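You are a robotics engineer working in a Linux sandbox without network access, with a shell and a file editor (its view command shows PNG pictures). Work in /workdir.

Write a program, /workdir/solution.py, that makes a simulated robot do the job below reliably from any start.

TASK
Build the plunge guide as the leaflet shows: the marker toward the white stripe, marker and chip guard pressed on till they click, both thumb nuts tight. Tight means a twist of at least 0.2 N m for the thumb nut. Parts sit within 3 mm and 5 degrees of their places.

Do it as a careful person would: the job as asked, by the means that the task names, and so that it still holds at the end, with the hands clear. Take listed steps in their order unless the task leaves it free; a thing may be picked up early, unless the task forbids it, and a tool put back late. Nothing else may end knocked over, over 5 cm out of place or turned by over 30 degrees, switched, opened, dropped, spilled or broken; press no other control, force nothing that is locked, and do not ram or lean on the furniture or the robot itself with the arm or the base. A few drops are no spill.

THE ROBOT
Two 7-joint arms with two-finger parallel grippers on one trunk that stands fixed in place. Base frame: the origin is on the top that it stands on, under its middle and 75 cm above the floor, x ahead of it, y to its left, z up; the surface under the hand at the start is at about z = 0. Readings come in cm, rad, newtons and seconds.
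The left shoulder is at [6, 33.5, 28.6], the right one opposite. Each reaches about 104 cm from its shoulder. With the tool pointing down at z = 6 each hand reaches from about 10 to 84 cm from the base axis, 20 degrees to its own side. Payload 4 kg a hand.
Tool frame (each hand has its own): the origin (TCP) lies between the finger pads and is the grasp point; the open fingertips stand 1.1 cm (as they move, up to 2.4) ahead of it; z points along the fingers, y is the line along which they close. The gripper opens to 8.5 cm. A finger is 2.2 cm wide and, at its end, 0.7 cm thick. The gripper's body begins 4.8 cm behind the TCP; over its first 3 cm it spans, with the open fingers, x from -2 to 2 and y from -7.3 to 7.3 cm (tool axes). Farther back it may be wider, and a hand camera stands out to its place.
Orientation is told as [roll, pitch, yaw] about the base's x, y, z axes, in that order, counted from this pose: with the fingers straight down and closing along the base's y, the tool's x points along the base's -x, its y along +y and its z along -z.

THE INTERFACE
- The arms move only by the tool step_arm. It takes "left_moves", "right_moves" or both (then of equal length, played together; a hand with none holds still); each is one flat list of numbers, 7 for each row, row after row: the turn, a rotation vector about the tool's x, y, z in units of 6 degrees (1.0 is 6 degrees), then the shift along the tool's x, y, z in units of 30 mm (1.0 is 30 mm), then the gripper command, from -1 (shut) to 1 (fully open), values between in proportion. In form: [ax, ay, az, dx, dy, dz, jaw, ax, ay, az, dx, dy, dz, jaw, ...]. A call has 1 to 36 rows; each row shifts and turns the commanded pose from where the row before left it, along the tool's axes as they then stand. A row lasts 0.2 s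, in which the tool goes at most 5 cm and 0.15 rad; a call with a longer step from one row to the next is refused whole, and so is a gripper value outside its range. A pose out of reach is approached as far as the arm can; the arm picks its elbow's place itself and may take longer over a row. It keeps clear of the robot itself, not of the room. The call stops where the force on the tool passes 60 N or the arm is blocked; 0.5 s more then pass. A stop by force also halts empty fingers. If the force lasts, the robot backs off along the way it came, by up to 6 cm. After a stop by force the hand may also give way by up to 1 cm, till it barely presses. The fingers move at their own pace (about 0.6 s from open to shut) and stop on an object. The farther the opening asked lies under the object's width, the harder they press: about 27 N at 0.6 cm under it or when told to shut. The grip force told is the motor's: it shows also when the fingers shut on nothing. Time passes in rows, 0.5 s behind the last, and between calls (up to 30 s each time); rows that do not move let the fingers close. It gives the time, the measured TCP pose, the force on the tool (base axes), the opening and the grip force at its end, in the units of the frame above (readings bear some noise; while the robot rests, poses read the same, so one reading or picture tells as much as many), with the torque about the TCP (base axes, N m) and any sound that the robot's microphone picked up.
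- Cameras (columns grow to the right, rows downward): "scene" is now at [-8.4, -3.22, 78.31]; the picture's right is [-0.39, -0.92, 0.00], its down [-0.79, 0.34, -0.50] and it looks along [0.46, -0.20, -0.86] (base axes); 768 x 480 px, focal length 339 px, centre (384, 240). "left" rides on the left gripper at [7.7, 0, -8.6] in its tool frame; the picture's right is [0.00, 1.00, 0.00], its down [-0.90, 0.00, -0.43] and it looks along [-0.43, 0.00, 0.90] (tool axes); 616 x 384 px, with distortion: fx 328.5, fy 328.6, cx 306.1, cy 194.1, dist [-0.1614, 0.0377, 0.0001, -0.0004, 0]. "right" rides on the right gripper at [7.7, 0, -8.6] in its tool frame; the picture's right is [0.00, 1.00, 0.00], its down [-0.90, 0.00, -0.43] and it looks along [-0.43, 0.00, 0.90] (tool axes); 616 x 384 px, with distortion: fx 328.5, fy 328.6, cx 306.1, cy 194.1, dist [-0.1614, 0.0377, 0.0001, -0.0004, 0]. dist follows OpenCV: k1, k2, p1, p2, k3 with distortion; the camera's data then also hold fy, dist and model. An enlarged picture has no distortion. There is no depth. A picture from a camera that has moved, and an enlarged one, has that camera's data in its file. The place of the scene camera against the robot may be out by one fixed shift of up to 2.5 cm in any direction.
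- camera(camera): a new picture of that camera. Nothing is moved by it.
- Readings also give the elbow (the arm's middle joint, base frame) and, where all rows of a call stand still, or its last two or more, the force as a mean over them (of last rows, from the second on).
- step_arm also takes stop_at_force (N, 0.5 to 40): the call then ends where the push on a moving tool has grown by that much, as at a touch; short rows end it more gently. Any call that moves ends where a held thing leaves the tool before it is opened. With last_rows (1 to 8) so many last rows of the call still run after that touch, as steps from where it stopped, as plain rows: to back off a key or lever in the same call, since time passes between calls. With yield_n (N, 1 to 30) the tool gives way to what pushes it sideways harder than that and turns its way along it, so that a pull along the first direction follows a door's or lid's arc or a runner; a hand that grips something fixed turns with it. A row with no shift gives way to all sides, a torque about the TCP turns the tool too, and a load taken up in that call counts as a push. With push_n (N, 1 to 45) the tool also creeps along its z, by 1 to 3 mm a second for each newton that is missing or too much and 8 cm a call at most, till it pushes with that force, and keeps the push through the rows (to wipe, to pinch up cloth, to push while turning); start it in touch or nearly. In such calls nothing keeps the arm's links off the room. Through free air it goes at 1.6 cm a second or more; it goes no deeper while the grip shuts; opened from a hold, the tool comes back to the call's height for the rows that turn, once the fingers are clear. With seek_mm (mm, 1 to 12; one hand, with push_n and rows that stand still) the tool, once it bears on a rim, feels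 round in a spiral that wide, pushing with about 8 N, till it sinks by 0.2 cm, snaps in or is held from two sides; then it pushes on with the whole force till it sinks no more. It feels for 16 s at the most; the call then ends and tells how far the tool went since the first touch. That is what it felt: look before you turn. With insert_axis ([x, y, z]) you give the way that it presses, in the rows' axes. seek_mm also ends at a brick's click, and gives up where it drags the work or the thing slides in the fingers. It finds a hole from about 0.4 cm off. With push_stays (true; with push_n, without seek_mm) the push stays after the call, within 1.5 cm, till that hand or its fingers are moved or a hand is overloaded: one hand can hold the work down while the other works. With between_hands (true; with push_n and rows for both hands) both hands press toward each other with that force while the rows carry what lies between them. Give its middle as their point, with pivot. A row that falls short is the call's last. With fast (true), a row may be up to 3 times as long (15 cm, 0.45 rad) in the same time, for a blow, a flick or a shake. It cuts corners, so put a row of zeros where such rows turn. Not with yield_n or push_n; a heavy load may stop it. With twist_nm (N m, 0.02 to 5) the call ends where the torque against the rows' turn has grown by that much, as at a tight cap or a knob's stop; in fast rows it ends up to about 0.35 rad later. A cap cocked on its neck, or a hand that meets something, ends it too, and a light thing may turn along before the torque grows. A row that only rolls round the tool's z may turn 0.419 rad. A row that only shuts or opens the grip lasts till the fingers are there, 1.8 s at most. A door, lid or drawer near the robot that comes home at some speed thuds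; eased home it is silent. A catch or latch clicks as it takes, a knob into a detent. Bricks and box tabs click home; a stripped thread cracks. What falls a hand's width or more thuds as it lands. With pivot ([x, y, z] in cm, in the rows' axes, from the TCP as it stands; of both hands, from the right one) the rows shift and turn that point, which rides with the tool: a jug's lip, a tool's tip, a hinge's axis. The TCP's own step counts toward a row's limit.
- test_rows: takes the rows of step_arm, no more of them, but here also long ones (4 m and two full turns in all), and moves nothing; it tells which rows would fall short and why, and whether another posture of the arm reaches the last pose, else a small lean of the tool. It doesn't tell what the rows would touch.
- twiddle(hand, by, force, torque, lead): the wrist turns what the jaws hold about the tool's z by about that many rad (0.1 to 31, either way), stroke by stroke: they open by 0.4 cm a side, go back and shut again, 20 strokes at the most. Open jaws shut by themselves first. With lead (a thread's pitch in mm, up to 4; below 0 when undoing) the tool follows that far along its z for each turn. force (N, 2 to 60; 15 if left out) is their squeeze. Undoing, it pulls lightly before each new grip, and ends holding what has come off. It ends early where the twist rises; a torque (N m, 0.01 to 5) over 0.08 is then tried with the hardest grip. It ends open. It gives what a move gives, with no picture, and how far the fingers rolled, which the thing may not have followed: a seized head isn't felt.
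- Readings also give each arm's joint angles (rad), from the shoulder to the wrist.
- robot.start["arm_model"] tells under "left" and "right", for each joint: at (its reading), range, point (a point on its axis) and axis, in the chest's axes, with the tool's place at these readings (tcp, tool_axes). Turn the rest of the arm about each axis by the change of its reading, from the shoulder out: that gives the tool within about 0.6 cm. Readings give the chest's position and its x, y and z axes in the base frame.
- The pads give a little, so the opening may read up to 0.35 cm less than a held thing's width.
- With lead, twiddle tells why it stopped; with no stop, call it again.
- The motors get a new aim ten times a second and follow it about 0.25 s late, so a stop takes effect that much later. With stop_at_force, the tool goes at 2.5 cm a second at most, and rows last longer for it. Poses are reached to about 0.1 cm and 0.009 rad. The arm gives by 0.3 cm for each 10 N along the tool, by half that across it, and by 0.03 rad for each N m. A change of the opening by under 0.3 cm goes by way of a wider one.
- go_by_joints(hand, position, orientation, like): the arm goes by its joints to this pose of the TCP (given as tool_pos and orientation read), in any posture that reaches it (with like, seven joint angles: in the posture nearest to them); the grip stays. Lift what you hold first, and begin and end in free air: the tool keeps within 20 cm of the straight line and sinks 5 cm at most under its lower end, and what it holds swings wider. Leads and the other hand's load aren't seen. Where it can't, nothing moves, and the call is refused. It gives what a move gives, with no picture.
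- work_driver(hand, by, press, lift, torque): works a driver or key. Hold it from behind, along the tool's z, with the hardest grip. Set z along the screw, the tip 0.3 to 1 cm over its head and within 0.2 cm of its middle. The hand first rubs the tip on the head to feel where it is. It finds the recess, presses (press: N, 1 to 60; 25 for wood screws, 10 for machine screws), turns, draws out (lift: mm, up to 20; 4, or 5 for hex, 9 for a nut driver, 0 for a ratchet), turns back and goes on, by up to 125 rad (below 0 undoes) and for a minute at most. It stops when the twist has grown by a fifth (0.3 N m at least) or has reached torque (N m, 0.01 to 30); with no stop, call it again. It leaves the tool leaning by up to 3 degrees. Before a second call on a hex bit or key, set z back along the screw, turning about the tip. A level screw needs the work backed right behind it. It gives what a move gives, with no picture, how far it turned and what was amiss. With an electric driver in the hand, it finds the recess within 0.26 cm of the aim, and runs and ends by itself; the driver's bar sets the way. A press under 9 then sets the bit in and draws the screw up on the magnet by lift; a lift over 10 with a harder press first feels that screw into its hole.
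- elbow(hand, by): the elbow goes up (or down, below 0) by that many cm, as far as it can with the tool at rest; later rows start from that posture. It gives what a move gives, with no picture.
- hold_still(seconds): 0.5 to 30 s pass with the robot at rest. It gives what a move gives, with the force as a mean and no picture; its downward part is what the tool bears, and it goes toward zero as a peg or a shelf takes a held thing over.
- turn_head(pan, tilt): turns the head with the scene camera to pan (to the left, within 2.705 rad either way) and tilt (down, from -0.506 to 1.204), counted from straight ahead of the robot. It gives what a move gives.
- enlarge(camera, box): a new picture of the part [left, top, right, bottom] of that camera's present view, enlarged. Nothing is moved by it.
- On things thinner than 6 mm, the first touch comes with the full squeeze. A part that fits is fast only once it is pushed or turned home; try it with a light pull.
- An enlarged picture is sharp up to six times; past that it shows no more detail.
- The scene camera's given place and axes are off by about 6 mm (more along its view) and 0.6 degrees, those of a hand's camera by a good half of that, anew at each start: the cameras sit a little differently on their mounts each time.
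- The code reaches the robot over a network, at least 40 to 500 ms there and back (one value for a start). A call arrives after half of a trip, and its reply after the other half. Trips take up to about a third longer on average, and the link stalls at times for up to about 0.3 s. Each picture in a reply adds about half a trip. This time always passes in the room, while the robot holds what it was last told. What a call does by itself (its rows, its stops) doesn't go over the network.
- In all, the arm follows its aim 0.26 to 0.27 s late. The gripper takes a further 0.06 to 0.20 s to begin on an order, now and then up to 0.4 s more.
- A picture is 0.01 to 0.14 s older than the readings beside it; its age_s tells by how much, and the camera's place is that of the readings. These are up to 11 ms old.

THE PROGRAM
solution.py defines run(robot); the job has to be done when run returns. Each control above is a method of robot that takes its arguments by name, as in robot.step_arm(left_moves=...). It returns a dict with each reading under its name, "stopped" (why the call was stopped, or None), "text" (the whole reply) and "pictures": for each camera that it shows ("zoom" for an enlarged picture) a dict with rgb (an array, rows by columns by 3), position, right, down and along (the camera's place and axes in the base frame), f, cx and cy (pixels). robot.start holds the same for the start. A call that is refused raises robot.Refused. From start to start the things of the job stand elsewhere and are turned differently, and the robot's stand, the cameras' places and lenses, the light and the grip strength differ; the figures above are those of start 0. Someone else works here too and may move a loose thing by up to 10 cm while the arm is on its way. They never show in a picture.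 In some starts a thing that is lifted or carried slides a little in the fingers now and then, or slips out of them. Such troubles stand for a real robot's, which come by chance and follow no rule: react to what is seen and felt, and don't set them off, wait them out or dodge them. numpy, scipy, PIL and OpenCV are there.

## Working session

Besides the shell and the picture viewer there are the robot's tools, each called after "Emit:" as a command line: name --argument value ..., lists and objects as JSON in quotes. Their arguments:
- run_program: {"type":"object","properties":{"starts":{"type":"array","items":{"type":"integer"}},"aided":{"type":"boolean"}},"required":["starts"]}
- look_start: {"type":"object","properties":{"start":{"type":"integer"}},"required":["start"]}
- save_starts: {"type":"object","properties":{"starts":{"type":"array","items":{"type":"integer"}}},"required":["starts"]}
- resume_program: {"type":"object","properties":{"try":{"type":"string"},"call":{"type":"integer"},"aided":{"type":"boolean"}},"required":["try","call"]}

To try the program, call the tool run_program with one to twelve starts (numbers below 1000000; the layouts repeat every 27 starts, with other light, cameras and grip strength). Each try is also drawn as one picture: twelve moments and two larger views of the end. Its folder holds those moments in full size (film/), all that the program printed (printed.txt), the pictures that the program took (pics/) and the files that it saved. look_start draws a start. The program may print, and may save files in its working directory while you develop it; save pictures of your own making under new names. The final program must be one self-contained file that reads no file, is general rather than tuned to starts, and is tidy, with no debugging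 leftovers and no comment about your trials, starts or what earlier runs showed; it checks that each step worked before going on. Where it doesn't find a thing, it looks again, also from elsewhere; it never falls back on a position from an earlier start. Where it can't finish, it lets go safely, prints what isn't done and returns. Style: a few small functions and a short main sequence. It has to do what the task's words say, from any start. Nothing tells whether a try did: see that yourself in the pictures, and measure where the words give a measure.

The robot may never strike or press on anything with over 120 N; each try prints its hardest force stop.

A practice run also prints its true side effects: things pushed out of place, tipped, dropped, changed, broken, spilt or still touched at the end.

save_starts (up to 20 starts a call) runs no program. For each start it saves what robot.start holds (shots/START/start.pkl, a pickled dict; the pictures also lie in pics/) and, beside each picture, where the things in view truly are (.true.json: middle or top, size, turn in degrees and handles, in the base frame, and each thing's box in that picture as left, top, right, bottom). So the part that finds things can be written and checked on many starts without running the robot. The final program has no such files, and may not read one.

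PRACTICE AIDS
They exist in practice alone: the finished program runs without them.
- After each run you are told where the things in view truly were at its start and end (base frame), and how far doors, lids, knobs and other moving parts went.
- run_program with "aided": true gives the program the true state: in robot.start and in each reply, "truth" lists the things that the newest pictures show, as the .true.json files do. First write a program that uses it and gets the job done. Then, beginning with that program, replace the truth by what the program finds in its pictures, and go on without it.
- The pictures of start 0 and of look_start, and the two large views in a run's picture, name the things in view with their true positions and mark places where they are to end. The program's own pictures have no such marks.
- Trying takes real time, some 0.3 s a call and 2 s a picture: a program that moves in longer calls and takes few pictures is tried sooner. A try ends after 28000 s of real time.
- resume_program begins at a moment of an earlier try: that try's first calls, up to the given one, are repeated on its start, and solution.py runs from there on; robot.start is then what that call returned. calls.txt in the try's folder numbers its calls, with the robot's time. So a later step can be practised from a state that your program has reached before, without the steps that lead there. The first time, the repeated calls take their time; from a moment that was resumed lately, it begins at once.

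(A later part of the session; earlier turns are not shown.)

```bash
cd /workdir && cat src/a_geometry.py src/b_parts.py src/c_sight.py
```

```text
"""Builds the plunge guide of the leaflet.

Lengths are in cm, poses are 4 x 4 matrices in the base frame. Every part is
found by fitting a model of its edges to the hand cameras' pictures.
"""
from contextlib import suppress
from copy import copy
from dataclasses import dataclass, replace
from itertools import chain, product

import cv2
import numpy as np
from numpy.linalg import inv, norm
from scipy.linalg import eigvalsh
from scipy.optimize import least_squares
from scipy.spatial.transform import Rotation


class Trouble(Exception):
    """A step didn't work."""


# ---------------------------------------------------------------- geometry

def pose(x=0.0, y=0.0, z=0.0, yaw=0.0, pitch=0.0, roll=0.0):
    (cy, cp, cr), (sy, sp, sr) = np.cos([yaw, pitch, roll]), np.sin([yaw, pitch, roll])
    return np.array([[cy * cp, cy * sp * sr - sy * cr, cy * sp * cr + sy * sr, x],
                     [sy * cp, sy * sp * sr + cy * cr, sy * sp * cr - cy * sr, y],
                     [-sp, cp * sr, cp * cr, z], [0, 0, 0, 1]])


def poses(xs, ys, yaws=(0,)):
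    """Level poses on a grid."""
    frames = np.tile([pose(yaw=yaw) for yaw in yaws], (len(xs), len(ys), 1, 1, 1))
    frames[..., 0, 3], frames[..., 1, 3] = np.reshape(xs, (-1, 1, 1)), np.reshape(ys, (-1, 1))
    return frames.reshape(-1, 4, 4)


def apply(frame, points):
    return points @ frame[..., :3, :3].swapaxes(-1, -2) + (frame[:, None, :3, 3] if frame.ndim > 2 else frame[:3, 3])


def raised(frame, by):
    return pose(z=by) @ frame


def yaw_of(frame):
    return np.arctan2(-frame[0, 1], frame[1, 1]) if abs(frame[2, 1]) < 0.8 else np.arctan2(frame[1, 0], frame[0, 0])


def upright(frame):
    return frame[2, 2] > 0.997


def level(frame, height):
    """A level frame, turned like another, at the point so high on its axis."""
    return pose(*apply(frame, (0, 0, height)), yaw_of(frame))


def about(pivot, change):
    return pivot @ change @ inv(pivot)


def turn_between(a, b):
    return Rotation.from_matrix(a[:3, :3].T @ b[:3, :3]).as_rotvec()


def apart(a, b):
    return norm(a[:3, 3] - b[:3, 3])


def unit(v):
    return v / np.maximum(norm(v, axis=-1, keepdims=True), 1e-9)


def pieces(items, size):
    return [items[first:first + size] for first in range(0, len(items), size)]


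def block(hx, hy, z0, z1, x=0.0, y=0.0, radius=0.0):
    """An upright solid: a frame at its middle, its half sizes and the radius laid round them."""
    return pose(x, y, (z0 + z1) / 2), np.array([hx, hy, (z1 - z0) / 2, radius])


def drum(radius, z0, z1, x=0.0, y=0.0):
    return block(0, 0, z0, z1, x, y, radius)


def rod(a, b, radius):
    d = np.subtract(b, a)
    frame = pose(*a, yaw=np.arctan2(d[1], d[0]), pitch=np.arctan2(np.hypot(d[0], d[1]), d[2]))
    return moved(frame, [drum(radius, 0, norm(d))])[0]


def moved(frame, solids):
    return [(frame @ at, size) for at, size in solids]


def corners(solids):
    """Points round the upper and the lower rim of each solid."""
    a = np.arange(0.5, 12) * np.pi / 6
    around = np.array([(x, y, z) for x, y in zip(np.cos(a), np.sin(a)) for z in (-1, 1)]) / np.cos(a[0])
    return np.vstack([apply(at, np.sign(around) * size[:3] + around * (size[3], size[3], 0)) for at, size in solids])


def distances(points, solids):
    """How far each point lies outside each solid."""
    frames, sizes = (np.array(column) for column in zip(*solids))
    local = np.abs((points - frames[:, None, :3, 3]) @ frames[:, :3, :3]) - sizes[:, None, :3]
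    flat = norm(np.maximum(local[..., :2], 0), axis=-1) + np.minimum(local[..., :2].max(-1), 0)
    both = np.stack([flat - sizes[:, 3:], local[..., 2]], -1)
    return norm(np.maximum(both, 0), axis=-1) + np.minimum(both.max(-1), 0)


# An edge model has a row for each point: place, direction and the signed radius
# of a round surface about it, whose outline is what the camera sees (0 for a sharp edge).

def ring(radius, z, x=0.0, y=0.0, wire=0.0, count=36):
    a = np.linspace(0, 2 * np.pi, count, endpoint=False)
    c, s, o = np.cos(a), np.sin(a), np.ones(count)
    return np.c_[x + radius * c, y + radius * s, z * o, -s, c, 0 * o, wire * o]


def line(a, b, count=12, wire=0.0):
    d = np.subtract(b, a)
    places = a + (np.arange(count)[:, None] + 0.5) / count * d
    return np.c_[places, np.tile(unit(d), (count, 1)), np.full(count, wire)]


def flanks(radius, z0, z1, x=0.0, y=0.0, count=6):
    return np.vstack([line((x, y, z0), (x, y, z1), count, wire) for wire in (radius, -radius)])


def outline(x0, x1, y0, y1, z, wire=0.0, spacing=0.6):
    ends = np.array([(x0, y0, z), (x1, y0, z), (x1, y1, z), (x0, y1, z)])
    return np.vstack([line(a, b, max(4, int(norm(b - a) / spacing)), -wire)
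                      for a, b in zip(ends, np.roll(ends, -1, 0))])


# ---------------------------------------------------------------- the parts

@dataclass
class Kind:
    """A kind of part, in a frame under its middle."""
    edges: list
    solids: list
    colour: str
    width: float = 0.0      # between the fingers
    tips: float = 0.0       # how high on it the fingertips end
    turns: tuple = ()       # the turns in which it looks the same; none given for a round part
    handles: tuple = (0,)   # where along its length it can be held, just to move it on the table
    lies: float = 0.0       # how high over the table it is laid out
    leans: float = 0.0      # and how far it may lean there
    falls: tuple = ()       # the other tilts at which it can come to rest, once it has fallen; a bar rolls over
    grips: tuple = ()       # where along its axis it can be held then
    under: tuple = ()       # and the edges that show only then

    def __post_init__(self):
        self.edges = np.vstack(self.edges)
        self.bar = len(self.handles) > 1
        self.height = max(at[2, 3] + size[2] for at, size in self.solids)
        inside = np.array(list(product((-0.85, -0.3, 0.3, 0.85), (-0.8, 0, 0.8), (-0.6, 0.8))))
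        self.body = np.vstack([apply(at, inside * (size[:3] + (0.7 * size[3], 0.7 * size[3], 0)))
                               for at, size in self.solids[:2 if self.height < 15 else 1]])

    def clearance(self, frame):
        return corners(moved(frame, self.solids))[:, 2].min()

    def grounded(self, frame):
        """A pose, raised or lowered till the part rests on the table."""
        return raised(frame, -self.clearance(frame))

    def extent(self, frame):
        """Length, width and height of the part as it lies."""
        return np.ptp(corners(moved(pose(yaw=-yaw_of(frame)) @ frame, self.solids)), axis=0)

    def resting(self, tilt):
        return self.grounded((pose(roll=tilt) if self.bar else pose(pitch=tilt)) @ pose(z=-self.height / 2))

    def swivel(self, frame):
        """The turn on the table that shifts the part's ends by 1 cm; 0 where no turn shows."""
        return 2 / self.extent(frame)[:2].max() if self.turns or abs(frame[2, 2]) < 0.97 else 0.0


LYING = np.pi / 2
PLATE, SHOULDER, POST_TOP, POSTS = 1.8, 15.0, 17.2, (-5.5, 5.5)
CARRIAGE_SEAT, PIN_Y, BAR = 7.3, -4.1, (0, 2, -2, 4, -4, 5.5, -5.5, 6.4, -6.4)

SHEET = pose(y=-9.65, roll=-0.55)
PRINT = np.vstack([line((x, 0, 0.9), (x, 0, 27.4), 15) for x in (-21, -19.9, -9.95, 0, 9.95, 19.9, 21)]
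                  + [line((-19.9, 0, z), (19.9, 0, z), 20) for z in (0, 0.9, 9.7, 18.6)]
                  + [line((10.5, 0, z), (19.5, 0, z), 8) for z in (1.8, 7.9)])

KINDS = {
    "leaflet": Kind([np.c_[apply(SHEET, PRINT[:, :3]), PRINT[:, 3:6] @ SHEET[:3, :3].T, PRINT[:, 6]]],
                    moved(SHEET @ pose(y=0.3), [block(21, 0, 0, 31.5, radius=1.0)]), "grey", turns=(0,)),
    "base": Kind(
        [outline(-7, 7, -4.91, -4.11, PLATE + 0.01, spacing=0.35), ring(1.0, PLATE, count=20),
         outline(-8.4, 8.4, -5.4, 5.4, PLATE - 0.1, wire=0.1, spacing=1.2)]
        + [ring(0.3, POST_TOP, x, count=20) for x in POSTS] + [flanks(0.7, 8, 14.7, x) for x in POSTS],
        [block(8.5, 5.5, 0, PLATE)] + [drum(0.7, 0, SHOULDER, x) for x in POSTS]
        + [drum(0.4, SHOULDER, POST_TOP, x) for x in POSTS], "slate", 1.4, turns=(0,)),
    "drill bush": Kind(
        [ring(1.305, 2.8), ring(0.585, 2.8, count=24), flanks(1.36, 1.5, 2.7), ring(1.345, 1.42, count=24),
         flanks(0.89, 0.1, 1.3, count=3)],
        [drum(1.35, 1.4, 2.8), drum(0.89, 0, 1.4)], "grey", 2.7, 1.95,
        falls=(LYING, np.pi, 1.25), grips=(2.1,), under=(ring(0.8, 0, count=24), ring(0.495, 0, count=24))),
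    "chip guard": Kind(
        [ring(2.437, 3.4, count=48), ring(2.236, 3.4, count=48), flanks(2.45, 0.1, 3.3), ring(2.45, 0)],
        [drum(2.45, 0, 3.4)], "red", 4.9, 1.2, falls=(LYING,), grips=(1.7,), under=(ring(2.236, 0),)),
    "spring": Kind(
        [ring(0.96, 5.15, wire=0.185), ring(0.96, 5.15, wire=-0.185), ring(0.96, 0.35, wire=-0.185),
         flanks(1.12, 0.3, 5.1, count=14)],
        [drum(1.12, 0, 5.15)], "green", 2.3, 4.1,
        falls=(LYING,), grips=(2.6, 4.1, 1.1), under=(ring(0.96, 0.35, wire=0.185),)),
    "carriage": Kind(
        [ring(1.3, 3), outline(-7.1, 7.1, -1.77, 1.77, 2.84, wire=0.16)] + [ring(0.865, 3, x) for x in POSTS]
        + [outline(-7.26, 7.26, -1.94, 1.94, 0.1, spacing=1.5), outline(-1.08, 1.08, -5.18, -1.9, 1.0)],
        [block(7.28, 1.96, 0, 3), block(1.1, 1.6, 0, 1.05, y=-3.6)], "orange", 4.0, 1.25, (0,), BAR,
        falls=(-LYING,)),
    "marker": Kind(
        [ring(0, 2.39, wire=0.95), flanks(0.8, 0.1, 1.1), ring(0.8, 0.02), ring(0.79, 1.14)],
        [drum(0.92, 2.19, 2.59), drum(0.8, 0, 1.15), drum(0.65, 1.7, 3.08), drum(0.2, 3.1, 3.35)], "grey", 1.9, 1.1,
        falls=(1.51,), grips=(2.39,)),
    "bearing": Kind(
        [ring(1.55, 2.4), ring(1.28, 2.4), ring(0.8, 2.4, count=24), ring(0.634, 2.4, count=20),
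         flanks(1.59, 1.3, 2.3, count=4), ring(1.585, 1.22, count=24)],
        [drum(1.6, 1.2, 2.4), drum(1.2, 0, 1.2)], "grey", 3.2, 1.4,
        falls=(LYING, np.pi, 1.25), grips=(1.8,),
        under=(ring(1.11, 0), ring(0.555, 0, count=20), flanks(1.2, 0.1, 1.1, count=4))),
    "stand": Kind([outline(-2.76, 2.76, -2.76, 2.76, 5.8, wire=0.2), outline(-2.93, 2.93, -2.93, 2.93, 0.1, spacing=1.2)],
                  [block(2.97, 2.97, 0, 6)], "wood", turns=tuple(np.arange(4) * np.pi / 2)),
    "spindle": Kind(
        [ring(1.06, 10.35), flanks(1.1, 9.1, 10.3), ring(1.1, 9.02), ring(0.35, 14.4, count=18), flanks(0.51, 10.6, 14.2),
         flanks(0.5, 4.8, 9.0, count=12), flanks(0.39, 0.3, 4.3, count=8), ring(0.38, 0.1, count=16)],
        [drum(0.42, 10.35, 14.4), drum(1.08, 9.0, 10.35), drum(0.4, 0, 9.0)], "grey", 1.05, 11.9,
        lies=0.6, leans=0.015, falls=(1.495,), grips=(12.4, 7.0)),
    "bridge": Kind(
        [ring(0.95, 1.2), outline(-7.1, 7.1, -1.5, 1.5, 1.0, wire=0.2),
         outline(-7.27, 7.27, -1.67, 1.67, 0.05, spacing=1.5)] + [ring(0.465, 1.2, x, count=24) for x in POSTS],
        [block(7.3, 1.7, 0, 1.2)], "slate", 3.4, 0.15, (0, np.pi), BAR, 1.0, falls=(0, LYING, -LYING)),
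    "rest": Kind([outline(-3.5, 3.5, -2.5, 2.5, 1)], [block(0.5, 2.5, 0, 0.95, x) for x in (-3, 3)], "wood"),
    "thumb nut": Kind(
        [ring(1.305, 1.8, count=48), ring(0.515, 1.8, count=24), flanks(1.32, 0.7, 1.7, count=4)],
        [drum(1.35, 0.6, 1.8), drum(0.9, 0, 0.6)], "brass", 2.7, 0.45,
        falls=(LYING, np.pi, 0.93), grips=(1.2,), under=(ring(1.305, 0.6), ring(0.87, 0), ring(0.515, 0, count=24))),
}


@dataclass(eq=False)
class Part:
    """A part, its place in the base's frame, and how far above that it meets what it goes on."""
    name: str
    seat: tuple = None
    entry: float = 0.0
    drops: tuple = (0,)     # how high over its place it may be let go, to slide down the posts
    at: np.ndarray = None
    last: np.ndarray = None     # where it was when it got lost
    dropped: bool = False
    fast: bool = False      # clicked on or screwed tight
    done: bool = False

    def __post_init__(self):
        self.kind = copy(KINDS[self.name])
        self.rests = [pose(z=self.kind.lies)]
        self.tried, self.mirages = [], []   # the hands that had a go, and the places where it only seemed to be

    def lose(self):
        """Forgets where the part is; from now on it may lie in any way."""
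        self.last = self.last if self.at is None else self.at
        kind, self.at, self.dropped = KINDS[self.name], None, True
        self.kind.edges = np.vstack([kind.edges, *kind.under])
        self.rests = [pose(z=kind.lies)] * (self.name != "spindle") + [kind.resting(tilt) for tilt in kind.falls]

    def solids(self, at=None):
        return moved(self.at if at is None else at, self.kind.solids)


def parts_in_order():
    return [Part("drill bush", (0, 0, PLATE - 1.4), 1.8), Part("chip guard", (0, 0, PLATE), 1.4),
            *(Part("spring", (x, 0, PLATE), POST_TOP - PLATE, (4.8,)) for x in POSTS),
            Part("carriage", (0, 0, CARRIAGE_SEAT), POST_TOP - CARRIAGE_SEAT, (0.5, 1.7, 3.0)),
            Part("marker", (0, PIN_Y, CARRIAGE_SEAT + 1.2), 1.0),
            Part("bearing", (0, 0, CARRIAGE_SEAT + 1.8), 1.2),
            Part("spindle", (0, 0, CARRIAGE_SEAT + 4.2 - 9.0), 9.0),
            Part("bridge", (0, 0, SHOULDER), POST_TOP - SHOULDER),
            *(Part("thumb nut", (x, 0, SHOULDER + 1.2), 1.0) for x in POSTS)]


# ---------------------------------------------------------------- pictures

SURE, FAIR = 0.75, 0.6      # shares of a model's edges that a picture must show

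# Colours as log red/green and log green/blue, against the table's.
COLOURS = {"green": (-0.56, 0.31), "red": (0.6, 0.04), "brass": (0.22, 0.85), "orange": (0.41, 0.72),
           "wood": (0.26, 0.26), "slate": (-0.11, -0.16)}


def sample(image, pixels, way=cv2.INTER_LINEAR):
    values = [cv2.remap(image, some[None], None, way)[0] for some in pieces(pixels.reshape(-1, 2).astype(np.float32), 30000)]
    return np.concatenate(values).reshape(pixels.shape[:-1] + image.shape[2:])


class Picture:
    """A picture from a hand's camera, with its edges worked out."""

    def __init__(self, data, hand):
        self.hand, self.rgb = hand, data["rgb"].astype(np.float32)
        self.given = pose(*data["position"])
        self.given[:3, :3] = Rotation.from_matrix(np.transpose([data["right"], data["down"], data["along"]])).as_matrix()
        self.focal, self.centre = np.array([data["f"], data.get("fy", data["f"])]), np.array([data["cx"], data["cy"]])
        self.lens, self.size = data.get("dist", (0, 0)), np.array(self.rgb.shape[1::-1])
        self.fingers = moved(hand.at, finger_solids(hand.width))
        shade = cv2.GaussianBlur(np.sqrt(self.rgb + 4), (0, 0), 0.7)
        dx, dy = (cv2.Sobel(shade, -1, *order, scale=1 / 8) for order in ((1, 0), (0, 1)))
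        self.slope = np.dstack([dx * dx - dy * dy, 2 * dx * dy, dx * dx + dy * dy]).reshape(*dx.shape, 3).sum(-1)

    @property
    def camera(self):
        return self.given @ self.hand.mount

    def lens_pixels(self, local):
        flat = local[..., :2] / np.maximum(local[..., 2:], 0.1)
        r2 = np.minimum((flat ** 2).sum(-1, keepdims=True), 2.0)
        return flat * (1 + self.lens[0] * r2 + self.lens[1] * r2 ** 2) * self.focal + self.centre

    def pixels(self, points):
        return self.lens_pixels(apply(inv(self.camera), points))

    def scale(self, point):
        """Pixels to the cm at a point."""
        return self.focal[0] / max(apply(inv(self.camera), point)[2], 1)

    def trace(self, edges, frames):
        """For an edge model at one pose or many: its pixels, their normals, and its points as the camera has them."""
        local = (inv(self.camera) @ frames).astype(np.float32 if frames.ndim > 2 else float)
        edges = edges.astype(local.dtype)
        places = apply(local, edges[:, :3])
        side = unit(np.cross(edges[:, 3:6] @ local[..., :3, :3].swapaxes(-1, -2), places))
        places = places + side * edges[:, 6:]
        return self.lens_pixels(places), unit(side[..., :2]), places

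    def shows(self, points, solids):
        """Which points are in the picture, and not behind a solid or a finger."""
        rays = self.camera[:3, 3] - points
        far, rays = norm(rays, axis=1, keepdims=True), unit(rays)
        gone, free = np.full((len(points), 1), 0.3), np.ones(len(points), bool)
        for _ in range(26):
            room = distances(points + rays * gone, solids + self.fingers).min(0)
            free &= room > -0.04
            gone = np.minimum(gone + np.maximum(room, 0.25)[:, None], far)
        return free & (np.abs(self.pixels(points) - self.size / 2) < self.size / 2 - 3).all(-1)

    def shown(self, edges, frame, solids):
        return edges[self.shows(apply(self.camera, self.trace(edges, frame)[2]), solids)]

    def agreement(self, edges, frames, blur, soft=0.0):
        """How well the picture's edges run along a model's, at each of many poses. Soft ones can be discounted."""
        ways = self.slope[..., :2] / (self.slope[..., 2:] + 0.08)
        ways = cv2.GaussianBlur(ways, (0, 0), blur) - soft * cv2.GaussianBlur(ways, (0, 0), 2.5 * blur)
        scores = []
        for some in pieces(frames, 500):
            pixels, normals, _ = self.trace(edges, some)
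            scores.append((sample(ways, pixels) * doubled(normals)).sum(-1).mean(-1))
        return np.concatenate(scores)

    def nearest_edges(self, edges, frame, reach):
        """For each point of a model the edge within reach across it, its normal, and how clear it is."""
        pixels, normals, _ = self.trace(edges, frame)
        across = np.arange(-np.ceil(reach) - 4, np.ceil(reach) + 4.1, 0.5)
        slope = sample(self.slope, pixels[:, None] + normals[:, None] * across[:, None], cv2.INTER_CUBIC)
        strength = np.sqrt(np.maximum((slope[..., :2] * doubled(normals)[:, None]).sum(-1), 0))
        before, here, after = strength[:, :-2], strength[:, 1:-1], strength[:, 2:]
        sharp = np.maximum(here - 1.3 * cv2.erode(here, np.ones((1, 17))) - 0.06, 0) * (here >= before) * (here >= after)
        peaks = np.sqrt(sharp) * np.exp(-(across[1:-1] / reach) ** 2)
        best = np.arange(len(edges)), peaks.argmax(1)
        between = 0.25 * (before - after) / np.minimum(before - 2 * here + after, -1e-6)
        offsets = (across[1:-1] + np.clip(between, -0.5, 0.5))[best]
        return pixels + normals * offsets[:, None], normals, np.minimum(sharp[best] / 0.15, 1)

    def cue(self, colour, solids):
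        """How far each pixel of a wide picture, beside the solids, has a colour. Grey is detail without colour."""
        level = np.log(cv2.GaussianBlur(self.rgb, (0, 0), 0.7) + 8)
        tint = -np.diff(level - np.median(level[40:240, 100:-100], axis=(0, 1)))
        if colour == "grey":
            detail = cv2.blur(np.sqrt(self.slope[..., 2]), (7, 7))
            cue = np.clip(detail / 0.4 - 0.5, 0, 1) * np.clip(2 - norm(tint, axis=-1) / 0.16, 0, 1)
        else:
            x, y = np.divide(COLOURS[colour], np.square(COLOURS[colour]).sum())
            cue = np.clip(2.5 * (tint @ (x, y) - 2 * np.abs(tint @ (-y, x))) - 0.3, 0, 1).astype(np.float32)
        for solid in solids + self.fingers:
            local = apply(inv(self.camera), corners([solid]))
            if local[:, 2].min() > 1:
                cv2.fillConvexPoly(cue, cv2.convexHull(self.lens_pixels(local).astype(np.int32)), 0)
        return cue


def doubled(normals):
    x, y = normals[..., 0], normals[..., 1]
    return np.stack([x * x - y * y, 2 * x * y], -1)


def fit(picture, edges, guess, pivot, spread, solids, reach=0.2):
    """Moves a model from a guess onto a picture's edges; gives its pose and the share of its edges that was met.

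    The spread tells how far x, y, z, yaw, pitch and roll may be out in the frame of the pivot.
    Edges that all run one way don't make a good share.
    """
    seen, scale = picture.shown(edges, guess, solids), picture.scale(apply(guess, edges[:, :3].mean(0)))
    if len(seen) < 9:
        return guess, 0.0

    def placed(values):
        return about(pivot, pose(*values * spread)) @ guess

    def misses(values):
        return ((picture.trace(seen, placed(values))[0] - found) * normals).sum(1) / scale

    values, blur = np.zeros(6), np.hypot(0.018, 0.4 / scale)
    for reach in np.geomspace(reach, 0.05, 5):
        found, normals, clear = picture.nearest_edges(seen, placed(values), max(reach * scale, 1.5))
        for _ in range(3):
            miss = misses(values)
            slopes = np.array([misses(values + step) - miss for step in np.eye(6) * 1e-3]) / 1e-3
            weighted = slopes * clear / (blur ** 2 + (miss * 0.05 / reach) ** 2) * 20 / len(miss)
            values -= np.linalg.solve(weighted @ slopes.T + np.eye(6), weighted @ miss + values)
    met = clear * (np.abs(misses(values)) < 2.2 * blur)
    weakest = eigvalsh(normals.T * met @ normals, normals.T @ normals + 1e-3 * np.eye(2))[0]
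    return placed(values), min(met.sum() / max(len(seen), min(0.3 * len(edges), 40)), weakest + 0.27)


def align(picture, edges, guess, frames, blur, solids):
    """Of many poses round a guess, the one at which a model's edges best run along the picture's, and how well."""
    seen = picture.shown(edges, guess, solids)
    if len(seen) < 8:
        return guess, 0.0
    scores = picture.agreement(seen, frames, blur * picture.scale(guess[:3, 3]), 0.8)
    return frames[scores.argmax()], scores.max() * min(len(seen) / (0.3 * len(edges)), 1)


def locate(picture, thing, guesses, span, solids, tipped=False):
    """Fits a thing that lies within a span of one of the guesses. Its tilt is left free if it may be tipped."""
    kind, rough = thing.kind, not picture.hand.calibrated
    shifts, turns = np.linspace(-span, span, 17), np.linspace(-0.6, 0.6, 5 if tipped else 11)
    depth, lean = (0.5, 0.01) if rough else (0.15, 0.15) if tipped else (0, kind.leans)

    def nearby(guess):
        frames = about(level(guess, kind.height / 2), poses(shifts, shifts, np.unique(turns * kind.swivel(guess)))) @ guess
        if rough:
            ray = unit((picture.camera - guess)[:3, 3])
            frames = np.vstack([pose(*ray * step) @ frames for step in np.linspace(-1.2, 1.2, 5)])
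        return align(picture, kind.edges, guess, frames, span / 12, solids + thing.solids(guess))

    def fitted(guess):
        spread = (0.4, 0.4, depth, 0.4 * kind.swivel(guess), lean, lean)
        return fit(picture, kind.edges, guess, level(guess, kind.height / 2), spread, solids + thing.solids(guess))

    facing = [guess for guess in guesses if not kind.bar or unit((picture.camera - guess)[:3, 3]) @ guess[:3, 2] > 0.2]
    likely = sorted(map(nearby, facing), key=lambda found: -found[1])[:4]
    return max((fitted(guess) for guess, _ in likely), key=lambda found: found[1], default=(guesses[0], 0.0))


def locate_tipped(picture, thing, frame, solids):
    """Fits a long part that leans on something: first its slope, then which way round it lies and how it has rolled."""
    kind = thing.kind
    stages = [(2.5, product([0], np.linspace(-0.4, 0.4, 7), [0])),
              (0.9, product((0, np.pi), [0], np.linspace(-0.6, 0.6, 7)))][:1 + kind.bar]
    for span, tilts in stages:
        pivot = level(frame, kind.height if kind.bar else kind.height / 2)
        ray = (picture.camera - pivot)[:3, 3]
        guesses = [about(pivot, pose(0, 0, 0, *tilt)) @ frame for tilt in tilts]
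        guesses = [pose(*ray / ray[2] * (floor - kind.clearance(guess))) @ guess for guess in guesses for floor in (0, PLATE)]
        frame, share = locate(picture, thing, guesses, span, solids, tipped=True)
    if not kind.bar:
        frame = pose(*frame[:3, 3], np.arctan2(frame[1, 2], frame[0, 2]), np.arccos(frame[2, 2]))
    return frame, share


def locate_fallen(picture, thing, guess, solids):
    """Fits a thing that lies near a guess. A round one may lie any way up, a long one may lean on something."""
    kind = thing.kind

    def at_rest(frame):
        place = pose(*level(frame, kind.height / 2)[:2, 3], PLATE * (kind.clearance(frame) > PLATE - 0.3), yaw_of(frame))
        rests = thing.rests if kind.bar else np.vstack([headings(kind, rest, 1.2) for rest in thing.rests])
        return locate(picture, thing, place @ rests, 1.0, solids)

    best = at_rest(guess)
    if best[1] < SURE and kind.extent(guess)[:2].max() > 10 and abs(guess[2, 1]) < 0.8:
        tipped, share = locate_tipped(picture, thing, guess, solids)
        best = max(best, at_rest(tipped), (tipped, share - 0.1), key=lambda found: found[1])
    return best


def headings(kind, rest, step):
    """A resting pose, turned all the way round in steps that shift the part's ends by so much."""
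    swivel = kind.swivel(rest)
    return poses([0], [0], np.arange(0, 2 * np.pi / max(len(kind.turns), 1), step * swivel) if swivel else [0]) @ rest


def candidates(picture, kind, rest, area, solids):
    """The likeliest poses of a kind of part in a wide picture, with their scores. The area is a frame and its half sizes."""
    floor, halves = area
    step = 0.6 if kind.turns else 0.25
    cue = picture.cue(kind.colour, [(at, size) for at, size in solids if at[2, 3] > floor[2, 3]])
    places = floor @ poses(*(np.arange(-half, half, step) for half in halves))
    near = cv2.blur(cue, (15, 15)) if kind.turns else cv2.dilate(cue, None, iterations=6)
    places = places[sample(near, picture.pixels(places[:, :3, 3] + (0, 0, apply(rest, kind.body)[:, 2].mean()))) > 0.3]
    if not len(places):
        return []
    frames = (places[:, None] @ headings(kind, rest, 0.5)).reshape(-1, 4, 4)
    colour = np.concatenate([sample(cue, picture.pixels(apply(some, kind.body))).mean(1) for some in pieces(frames, 9000)])
    likely = np.argsort(colour)[-6000:]
    frames, found = frames[likely], []
    scores = np.sqrt(colour[likely]) * (colour[likely] > 0.25) * picture.agreement(kind.edges[::2], frames, step * 3)
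    while len(found) < 3 and scores.max() > 0.1:
        best = frames[scores.argmax()]
        if distances(apply(best, kind.body), solids).min() > -0.3:
            found.append((scores.max(), best))
        scores[(norm(frames[:, :2, 3] - best[:2, 3], axis=1) < 1.5) & (frames[:, :2, 1] @ best[:2, 1] > 0)] = 0
    return found
```

```bash
cd /workdir && cat src/d_body.py src/e_hand.py
```

```text
# ---------------------------------------------------------------- the robot's body

UPPER_ARM, FOREARM, WRIST = 42.08, 31.43, 30.95
JOINT_LIMITS = np.array([2.8, 2.1, 2.8, 2.49, 2.8, 1.99, 2.75])
DOWN = pose(pitch=np.pi)
CLEAR = 3.4     # this far over its hold, the fingers are clear of a part
CAMERA = np.array([[0, -0.903, -0.43, 7.7], [1, 0, 0, 0], [0, -0.43, 0.903, -8.6], [0, 0, 0, 1]])
MAST = [drum(5.2, 0, 9), block(10, 2.8, 8, 12, x=-1), rod((0, 0, 9), (-16, 0, 72), 2.3), drum(10, 70, 90, x=-15)]
FEET = [drum(radius, z0, z1, 6, y) for y in (33, -33) for radius, z0, z1 in ((4.8, 0, 16), (6, 16, 34))]
TABLE = [block(300, 300, -9, 0)]
WALLS = [block(10, 300, 0, 200, x=58), block(300, 10, 0, 200, y=70)]    # from the middle of the job


def shoulder(sign):
    return np.array([6.0, 33.0 * sign, 28.58])


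def joints_for(sign, tool):
    """The elbow-up posture (swing, lift, elbow and three wrist angles) for a tool pose, or None."""
    w = apply(tool, (0, 0, -WRIST)) - shoulder(sign)
    bend = (w @ w - UPPER_ARM ** 2 - FOREARM ** 2) / (2 * UPPER_ARM * FOREARM)
    if abs(bend) > 0.97:
        return None
    swing, elbow = np.arctan2(w[1], w[0]), np.arccos(bend)
    lift = np.arctan2(np.hypot(w[0], w[1]), w[2]) - np.arctan2(FOREARM * np.sin(elbow), UPPER_ARM + FOREARM * bend)
    m = pose(yaw=swing, pitch=lift + elbow)[:3, :3].T @ tool[:3, :3] * (-1, -1, 1)
    q = np.array([swing, lift, 0, elbow, np.arctan2(m[1, 2], m[0, 2]), np.arccos(np.clip(m[2, 2], -1, 1)),
                  np.arctan2(m[2, 1], -m[2, 0])])
    return q if np.all(np.abs(q) < JOINT_LIMITS) else None


def arm_frames(sign, q):
    """The elbow's, the wrist's and the tool's frame in a posture."""
    elbow = pose(*shoulder(sign), q[0], q[1]) @ pose(z=UPPER_ARM, yaw=q[2], pitch=q[3])
    wrist = elbow @ pose(z=FOREARM, yaw=q[4], pitch=q[5])
    return elbow, wrist, wrist @ pose(z=WRIST, yaw=q[6] + np.pi)


def tip_reach(opening):
    """How far the fingertips stand ahead of the tool's origin."""
    return min(2.4, np.sqrt(5.75 ** 2 - (opening / 2 - 0.55) ** 2) - 3.3)


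def withdrawn(tool, by, slant=(0, 0)):
    """A tool pose lifted along the pads till the fingers are clear of a part, and from there at a slant."""
    along = -tool[2, 1] * tool[:2, 1] / max(1 - tool[2, 1] ** 2, 0.1)
    return pose(*along * min(by, CLEAR) + np.multiply(slant, max(by - CLEAR, 0)), by) @ tool


def overhang(kind, hold):
    """How far along a bar its middle lies from the pads. Held off its middle, it may swing down."""
    return -apply(hold, (0, 0, tip_reach(kind.width) - 0.9))[0] * kind.bar


def hand_balls(opening):
    """The hand as balls (x, y, z, radius) in the tool's frame."""
    tip, half = tip_reach(opening), opening / 2
    finger = [(x, half + r, tip - back, r) for x in (-0.7, 0, 0.7)
              for back, r in ((0.4, 0.4), (1.1, 0.45), (2, 0.55), (3, 0.6))]
    finger += [(x, *np.add((half + 1.3, tip - 4.7), t * np.array([4.2 + 0.2 * half - half, -3.3 - tip])), 1.25)
               for x in (-0.7, 0.7) for t in (0, 0.33, 0.66, 1)]
    finger += [(0, 2, -6.8, 2), (0, 3.5, -8.3, 2), (-4.3, 0.6, -9.4, 1.25), (-4.3, 0.6, -11, 1.25), (5.3, 2.8, -17.8, 2.4)]
    middle = [(0, 0, -6.8, 2), (8.2, 0, -9.8, 1.9), (6, 0, -11, 1), (5.5, 0, -17.8, 2.4), (0, 0, -12, 4.1)]
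    middle += [(0, 0, -back, 4.4 + back / 60) for back in (15, 19, 23, 27, 31)]
    return np.vstack([finger, np.multiply(finger, (1, -1, 1, 1)), middle])


def arm_balls(sign, q, balls):
    """The hand's balls, the forearm and the top of the upper arm in the base frame."""
    elbow, wrist, tool = arm_frames(sign, q)
    links = np.vstack([np.linspace(wrist[:3, 3], elbow[:3, 3], 7), np.linspace(elbow[:3, 3], shoulder(sign), 7)[1:4]])
    return np.vstack([np.c_[apply(tool, balls[:, :3]), balls[:, 3]], np.c_[links, np.full(len(links), 5.5)]])


def arm_solids(sign, q, margin=0):
    elbow, wrist, tool = (frame[:3, 3] for frame in arm_frames(sign, q))
    return [rod(shoulder(sign), elbow, 6), rod(elbow, wrist, 6), rod(wrist, tool, 6 + margin),
            rod((wrist + tool) / 2, tool, 10 + margin)]


def room(sign, postures, balls, solids):
    """The least room between the arm in these postures and each solid."""
    body = np.vstack([arm_balls(sign, q, balls) for q in postures])
    return (distances(body[:, :3], solids) - body[:, 3]).min(1)


def strain(sign, tools, balls, solids):
    """How awkward these tool poses are for an arm; endless where it can't take them."""
    postures = [joints_for(sign, tool) for tool in tools]
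    if any(q is None for q in postures) or np.abs(np.diff(postures, axis=0)).max(initial=0) > 1.5:
        return np.inf
    gaps, q = room(sign, postures, balls, solids), np.abs(postures).max(0)
    if gaps.min() < 0.1:
        return np.inf
    return np.sum(np.maximum(1.6 - gaps, 0) ** 2) + 0.03 * q[6] ** 2 + 3 * np.maximum(q - JOINT_LIMITS + 0.3, 0).sum()


def finger_solids(opening):
    tip, half = tip_reach(opening), opening / 2
    return [solid for sign in (1, -1) for solid in (block(1.15, 0.4, tip - 3.8, tip + 0.05, y=sign * (half + 0.4)),
                                                    block(1.4, 0.8, tip - 6, tip - 2, y=sign * (half + 0.9)),
                                                    rod((0, sign * (half + 1), tip - 5), (0, sign * 5.5, -7), 1.7))]
# ---------------------------------------------------------------- moving a hand

class Hand:
    """One arm with its gripper and its camera."""

    def __init__(self, robot, side, sign):
        self.robot, self.side, self.sign = robot, side, sign
        self.mirror = np.array([-sign, 1, sign, 1, sign, 1, sign])
        self.mount = pose()                 # how the camera truly sits against its given place
        self.load, self.held = None, None   # the part in the fingers, and its pose in the tool's frame
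        self.seen, self.grip = None, 0.0    # that pose in the camera's frame, and the opening, as at the grasp
        self.origin = None                  # where the part was taken from
        self.slant = (0, 0)                 # how the hand has to drift as it rises from where it is
        self.misses = []                    # the poses in which it failed to take a part
        self.jaw, self.calibrated, self.clicked = 1.0, False, False
        self.read(robot.start)
        self.view = Picture(robot.start["pictures"][side], self)

    def read(self, reply):
        reading = {key.split("_", 1)[1]: value for key, value in reply.items() if key.startswith(self.side + "_")}
        self.at = pose(*reading["tool_pos"], *reading["orientation"][::-1]) @ DOWN
        self.joints, self.width = self.mirror * reading["joint angles"], reading["grip_width"]
        self.clicked |= any(line.startswith("heard") and ("snap" in line or "click" in line)
                            for line in reply["text"].splitlines())
        if self.load:
            self.load.at = self.at @ self.held
        return reply

    def check_load(self):
        if self.load and self.width < self.grip - 0.45:
            part, self.load = self.load, None
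            part.lose()
            raise Trouble(f"the {part.name} slipped out")

    def check(self, reply):
        self.check_load()
        if reply["stopped"]:
            raise Trouble(f"the {self.side} arm {reply['stopped']}")

    def play(self, rows, **options):
        for some in pieces(rows, 36):
            moves = [float(value) for row in some for value in (*row, self.jaw)]
            reply = self.read(self.robot.step_arm(**{self.side + "_moves": moves}, **options))
            if reply["stopped"]:
                break
        return reply

    def rows(self, path, step):
        """The rows that take the tool along straight lines through these poses."""
        rows = []
        for start, end in zip([self.at, *path], path):
            turn, shift = turn_between(start, end), (end - start)[:3, 3] @ start[:3, :3]
            count = int(max(norm(shift) / step, norm(turn) / 0.145)) + 1
            for done in np.arange(count) / count:
                along = Rotation.from_rotvec(-turn * done).apply(shift)
                rows.append([*np.degrees(turn) / 6 / count, *along / 3 / count])
        return rows

    def move(self, *path, step=4.0):
        self.check(self.play(self.rows(path, step)))

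    def rise(self):
        slant, self.slant = self.slant, (0, 0)
        self.move(withdrawn(self.at, CLEAR), withdrawn(self.at, 8, slant), step=1.75)

    def feel(self, goal, force, step=0.25):
        """Moves slowly toward a pose; tells whether it got there without meeting this force."""
        reply = self.play(self.rows([goal], step), stop_at_force=force)
        self.check_load()
        return not reply["stopped"] and apart(self.at, goal) < 1.5

    def press(self, force, roll=0.0, **options):
        self.play([[0, 0, np.degrees(roll) / 30, 0, 0, 0]] * 5, push_n=force, insert_axis=(-self.at[2, :3]).tolist(), **options)
        self.check_load()

    def open(self, width):
        self.load, self.jaw = None, float(np.clip(width / 4.25 - 1, -1, 1))
        self.play([[0] * 6])

    def balls(self):
        if not self.load:
            return hand_balls(self.width)
        lever = overhang(self.load.kind, inv(self.held))
        droops = [about(pose(-lever, z=2), pose(pitch=np.sign(lever) * angle)) for angle in (0.7, 1.4) if abs(lever) > 1]
        points = np.vstack([corners(self.load.solids(self.held @ droop)) for droop in (pose(), *droops)])
        return np.vstack([hand_balls(self.width), np.c_[points, np.full(len(points), 0.3)]])

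    def imagine(self, tool):
        """A stand-in for the wide picture that the camera would give with the tool at this pose."""
        view = copy(self.view)
        view.given, view.fingers = tool @ CAMERA, moved(tool, finger_solids(self.width))
        return view

    def look(self):
        return Picture(self.robot.camera(camera=self.side)["pictures"][self.side], self)

    def look_at(self, solids, margin=0.6):
        """A picture enlarged on these solids."""
        points = corners([(at, size + (0, 0, margin / 2, margin)) for at, size in solids])
        pixels, whole = self.imagine(self.at).pixels(points), self.view.size
        size = whole * np.clip((np.ptp(pixels, axis=0) / whole).max(), 1 / 6, 1)
        corner = np.clip((pixels.min(0) + pixels.max(0) - size) / 2, 0, whole - size)
        box = [int(value) for value in (*corner, *(corner + size))]
        return Picture(self.robot.enlarge(camera=self.side, box=box)["pictures"]["zoom"], self)

    def above(self, frame, height):
        """The highest pose over another, up to a height, that the arm can take."""
        lifts = (raised(frame, by) for by in np.arange(height - frame[2, 3], 0, -3))
        return next((lift for lift in lifts if joints_for(self.sign, lift) is not None), frame)

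    def way(self, goal, solids):
        """The lowest free way to a pose: up to a start, through some postures to an end, and down."""
        balls, ways, chance = self.balls(), [], np.random.default_rng(0)

        def add(start, end, stops):
            postures = np.vstack([np.linspace(a, b, 25) for a, b in zip(stops, stops[1:])])
            ways.append((room(self.sign, postures, balls, solids).min(), start, end, stops))
            return ways[-1][0] > 2.5

        for height in np.arange(min(self.at[2, 3], goal[2, 3]), 56, 3):
            start, end = self.above(self.at, height), self.above(goal, height)
            first, last = joints_for(self.sign, start), joints_for(self.sign, end)
            first = self.joints if first is None or abs(first[6] - self.joints[6]) > 2 else first
            if last is not None and add(start, end, [first, last]):
                break
        plain = list(ways)
        for count in range(300 if plain and max(way[0] for way in plain) < 1 else 0):
            best = max(ways, key=lambda way: way[0])
            if count > 80 and best[0] > 0.5:
                break
            _, start, end, stops = best if count % 3 == 2 else plain[chance.integers(len(plain))]
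            spread = 0.1 if len(stops) == 3 else chance.uniform(0.15, 0.7)
            detour = np.mean(stops[1:-1] or stops, axis=0) + spread * chance.normal(size=7) * (1, 1, 0, 1, 0, 1, 0)
            if np.all(np.abs(detour) < JOINT_LIMITS - 0.1) and detour[3] > 0.3 and add(start, end, [stops[0], detour, stops[-1]]):
                break
        best = max(ways, key=lambda way: way[0], default=None)
        if not best or best[0] < min(0.3, room(self.sign, [self.joints, best[3][-1]], balls, solids).min() - 0.3):
            raise Trouble(f"the {self.side} arm has no free way")
        return best[1:]

    def travel(self, goal, solids):
        start, end, stops = self.way(goal, solids)
        if apart(self.at, start) > 0.1:
            self.move(start)
        if np.ptp(stops, axis=0).max() < 0.4 and apart(start, end) < 16 and len(stops) == 2:
            return self.move(end, goal, step=3.0)
        legs = [np.linspace(a, b, int(np.abs(b - a)[:6].max() / 1.4) + 2) for a, b in zip(stops, stops[1:])]
        for first, last in (pair for leg in legs for pair in zip(leg, leg[1:])):
            try:
                self.swing(last)
            except self.robot.Refused:
                self.move(*(arm_frames(self.sign, q)[2] for q in np.linspace(first, last, 13)[1:]))
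        if apart(end, goal) > 0.1:
            self.move(goal)

    def swing(self, posture):
        goal = arm_frames(self.sign, posture)[2]
        angles = Rotation.from_matrix((goal @ DOWN)[:3, :3]).as_euler("xyz")
        self.check(self.read(self.robot.go_by_joints(
            hand=self.side, position=goal[:3, 3].tolist(), orientation=angles.tolist(), like=(self.mirror * posture).tolist())))
```

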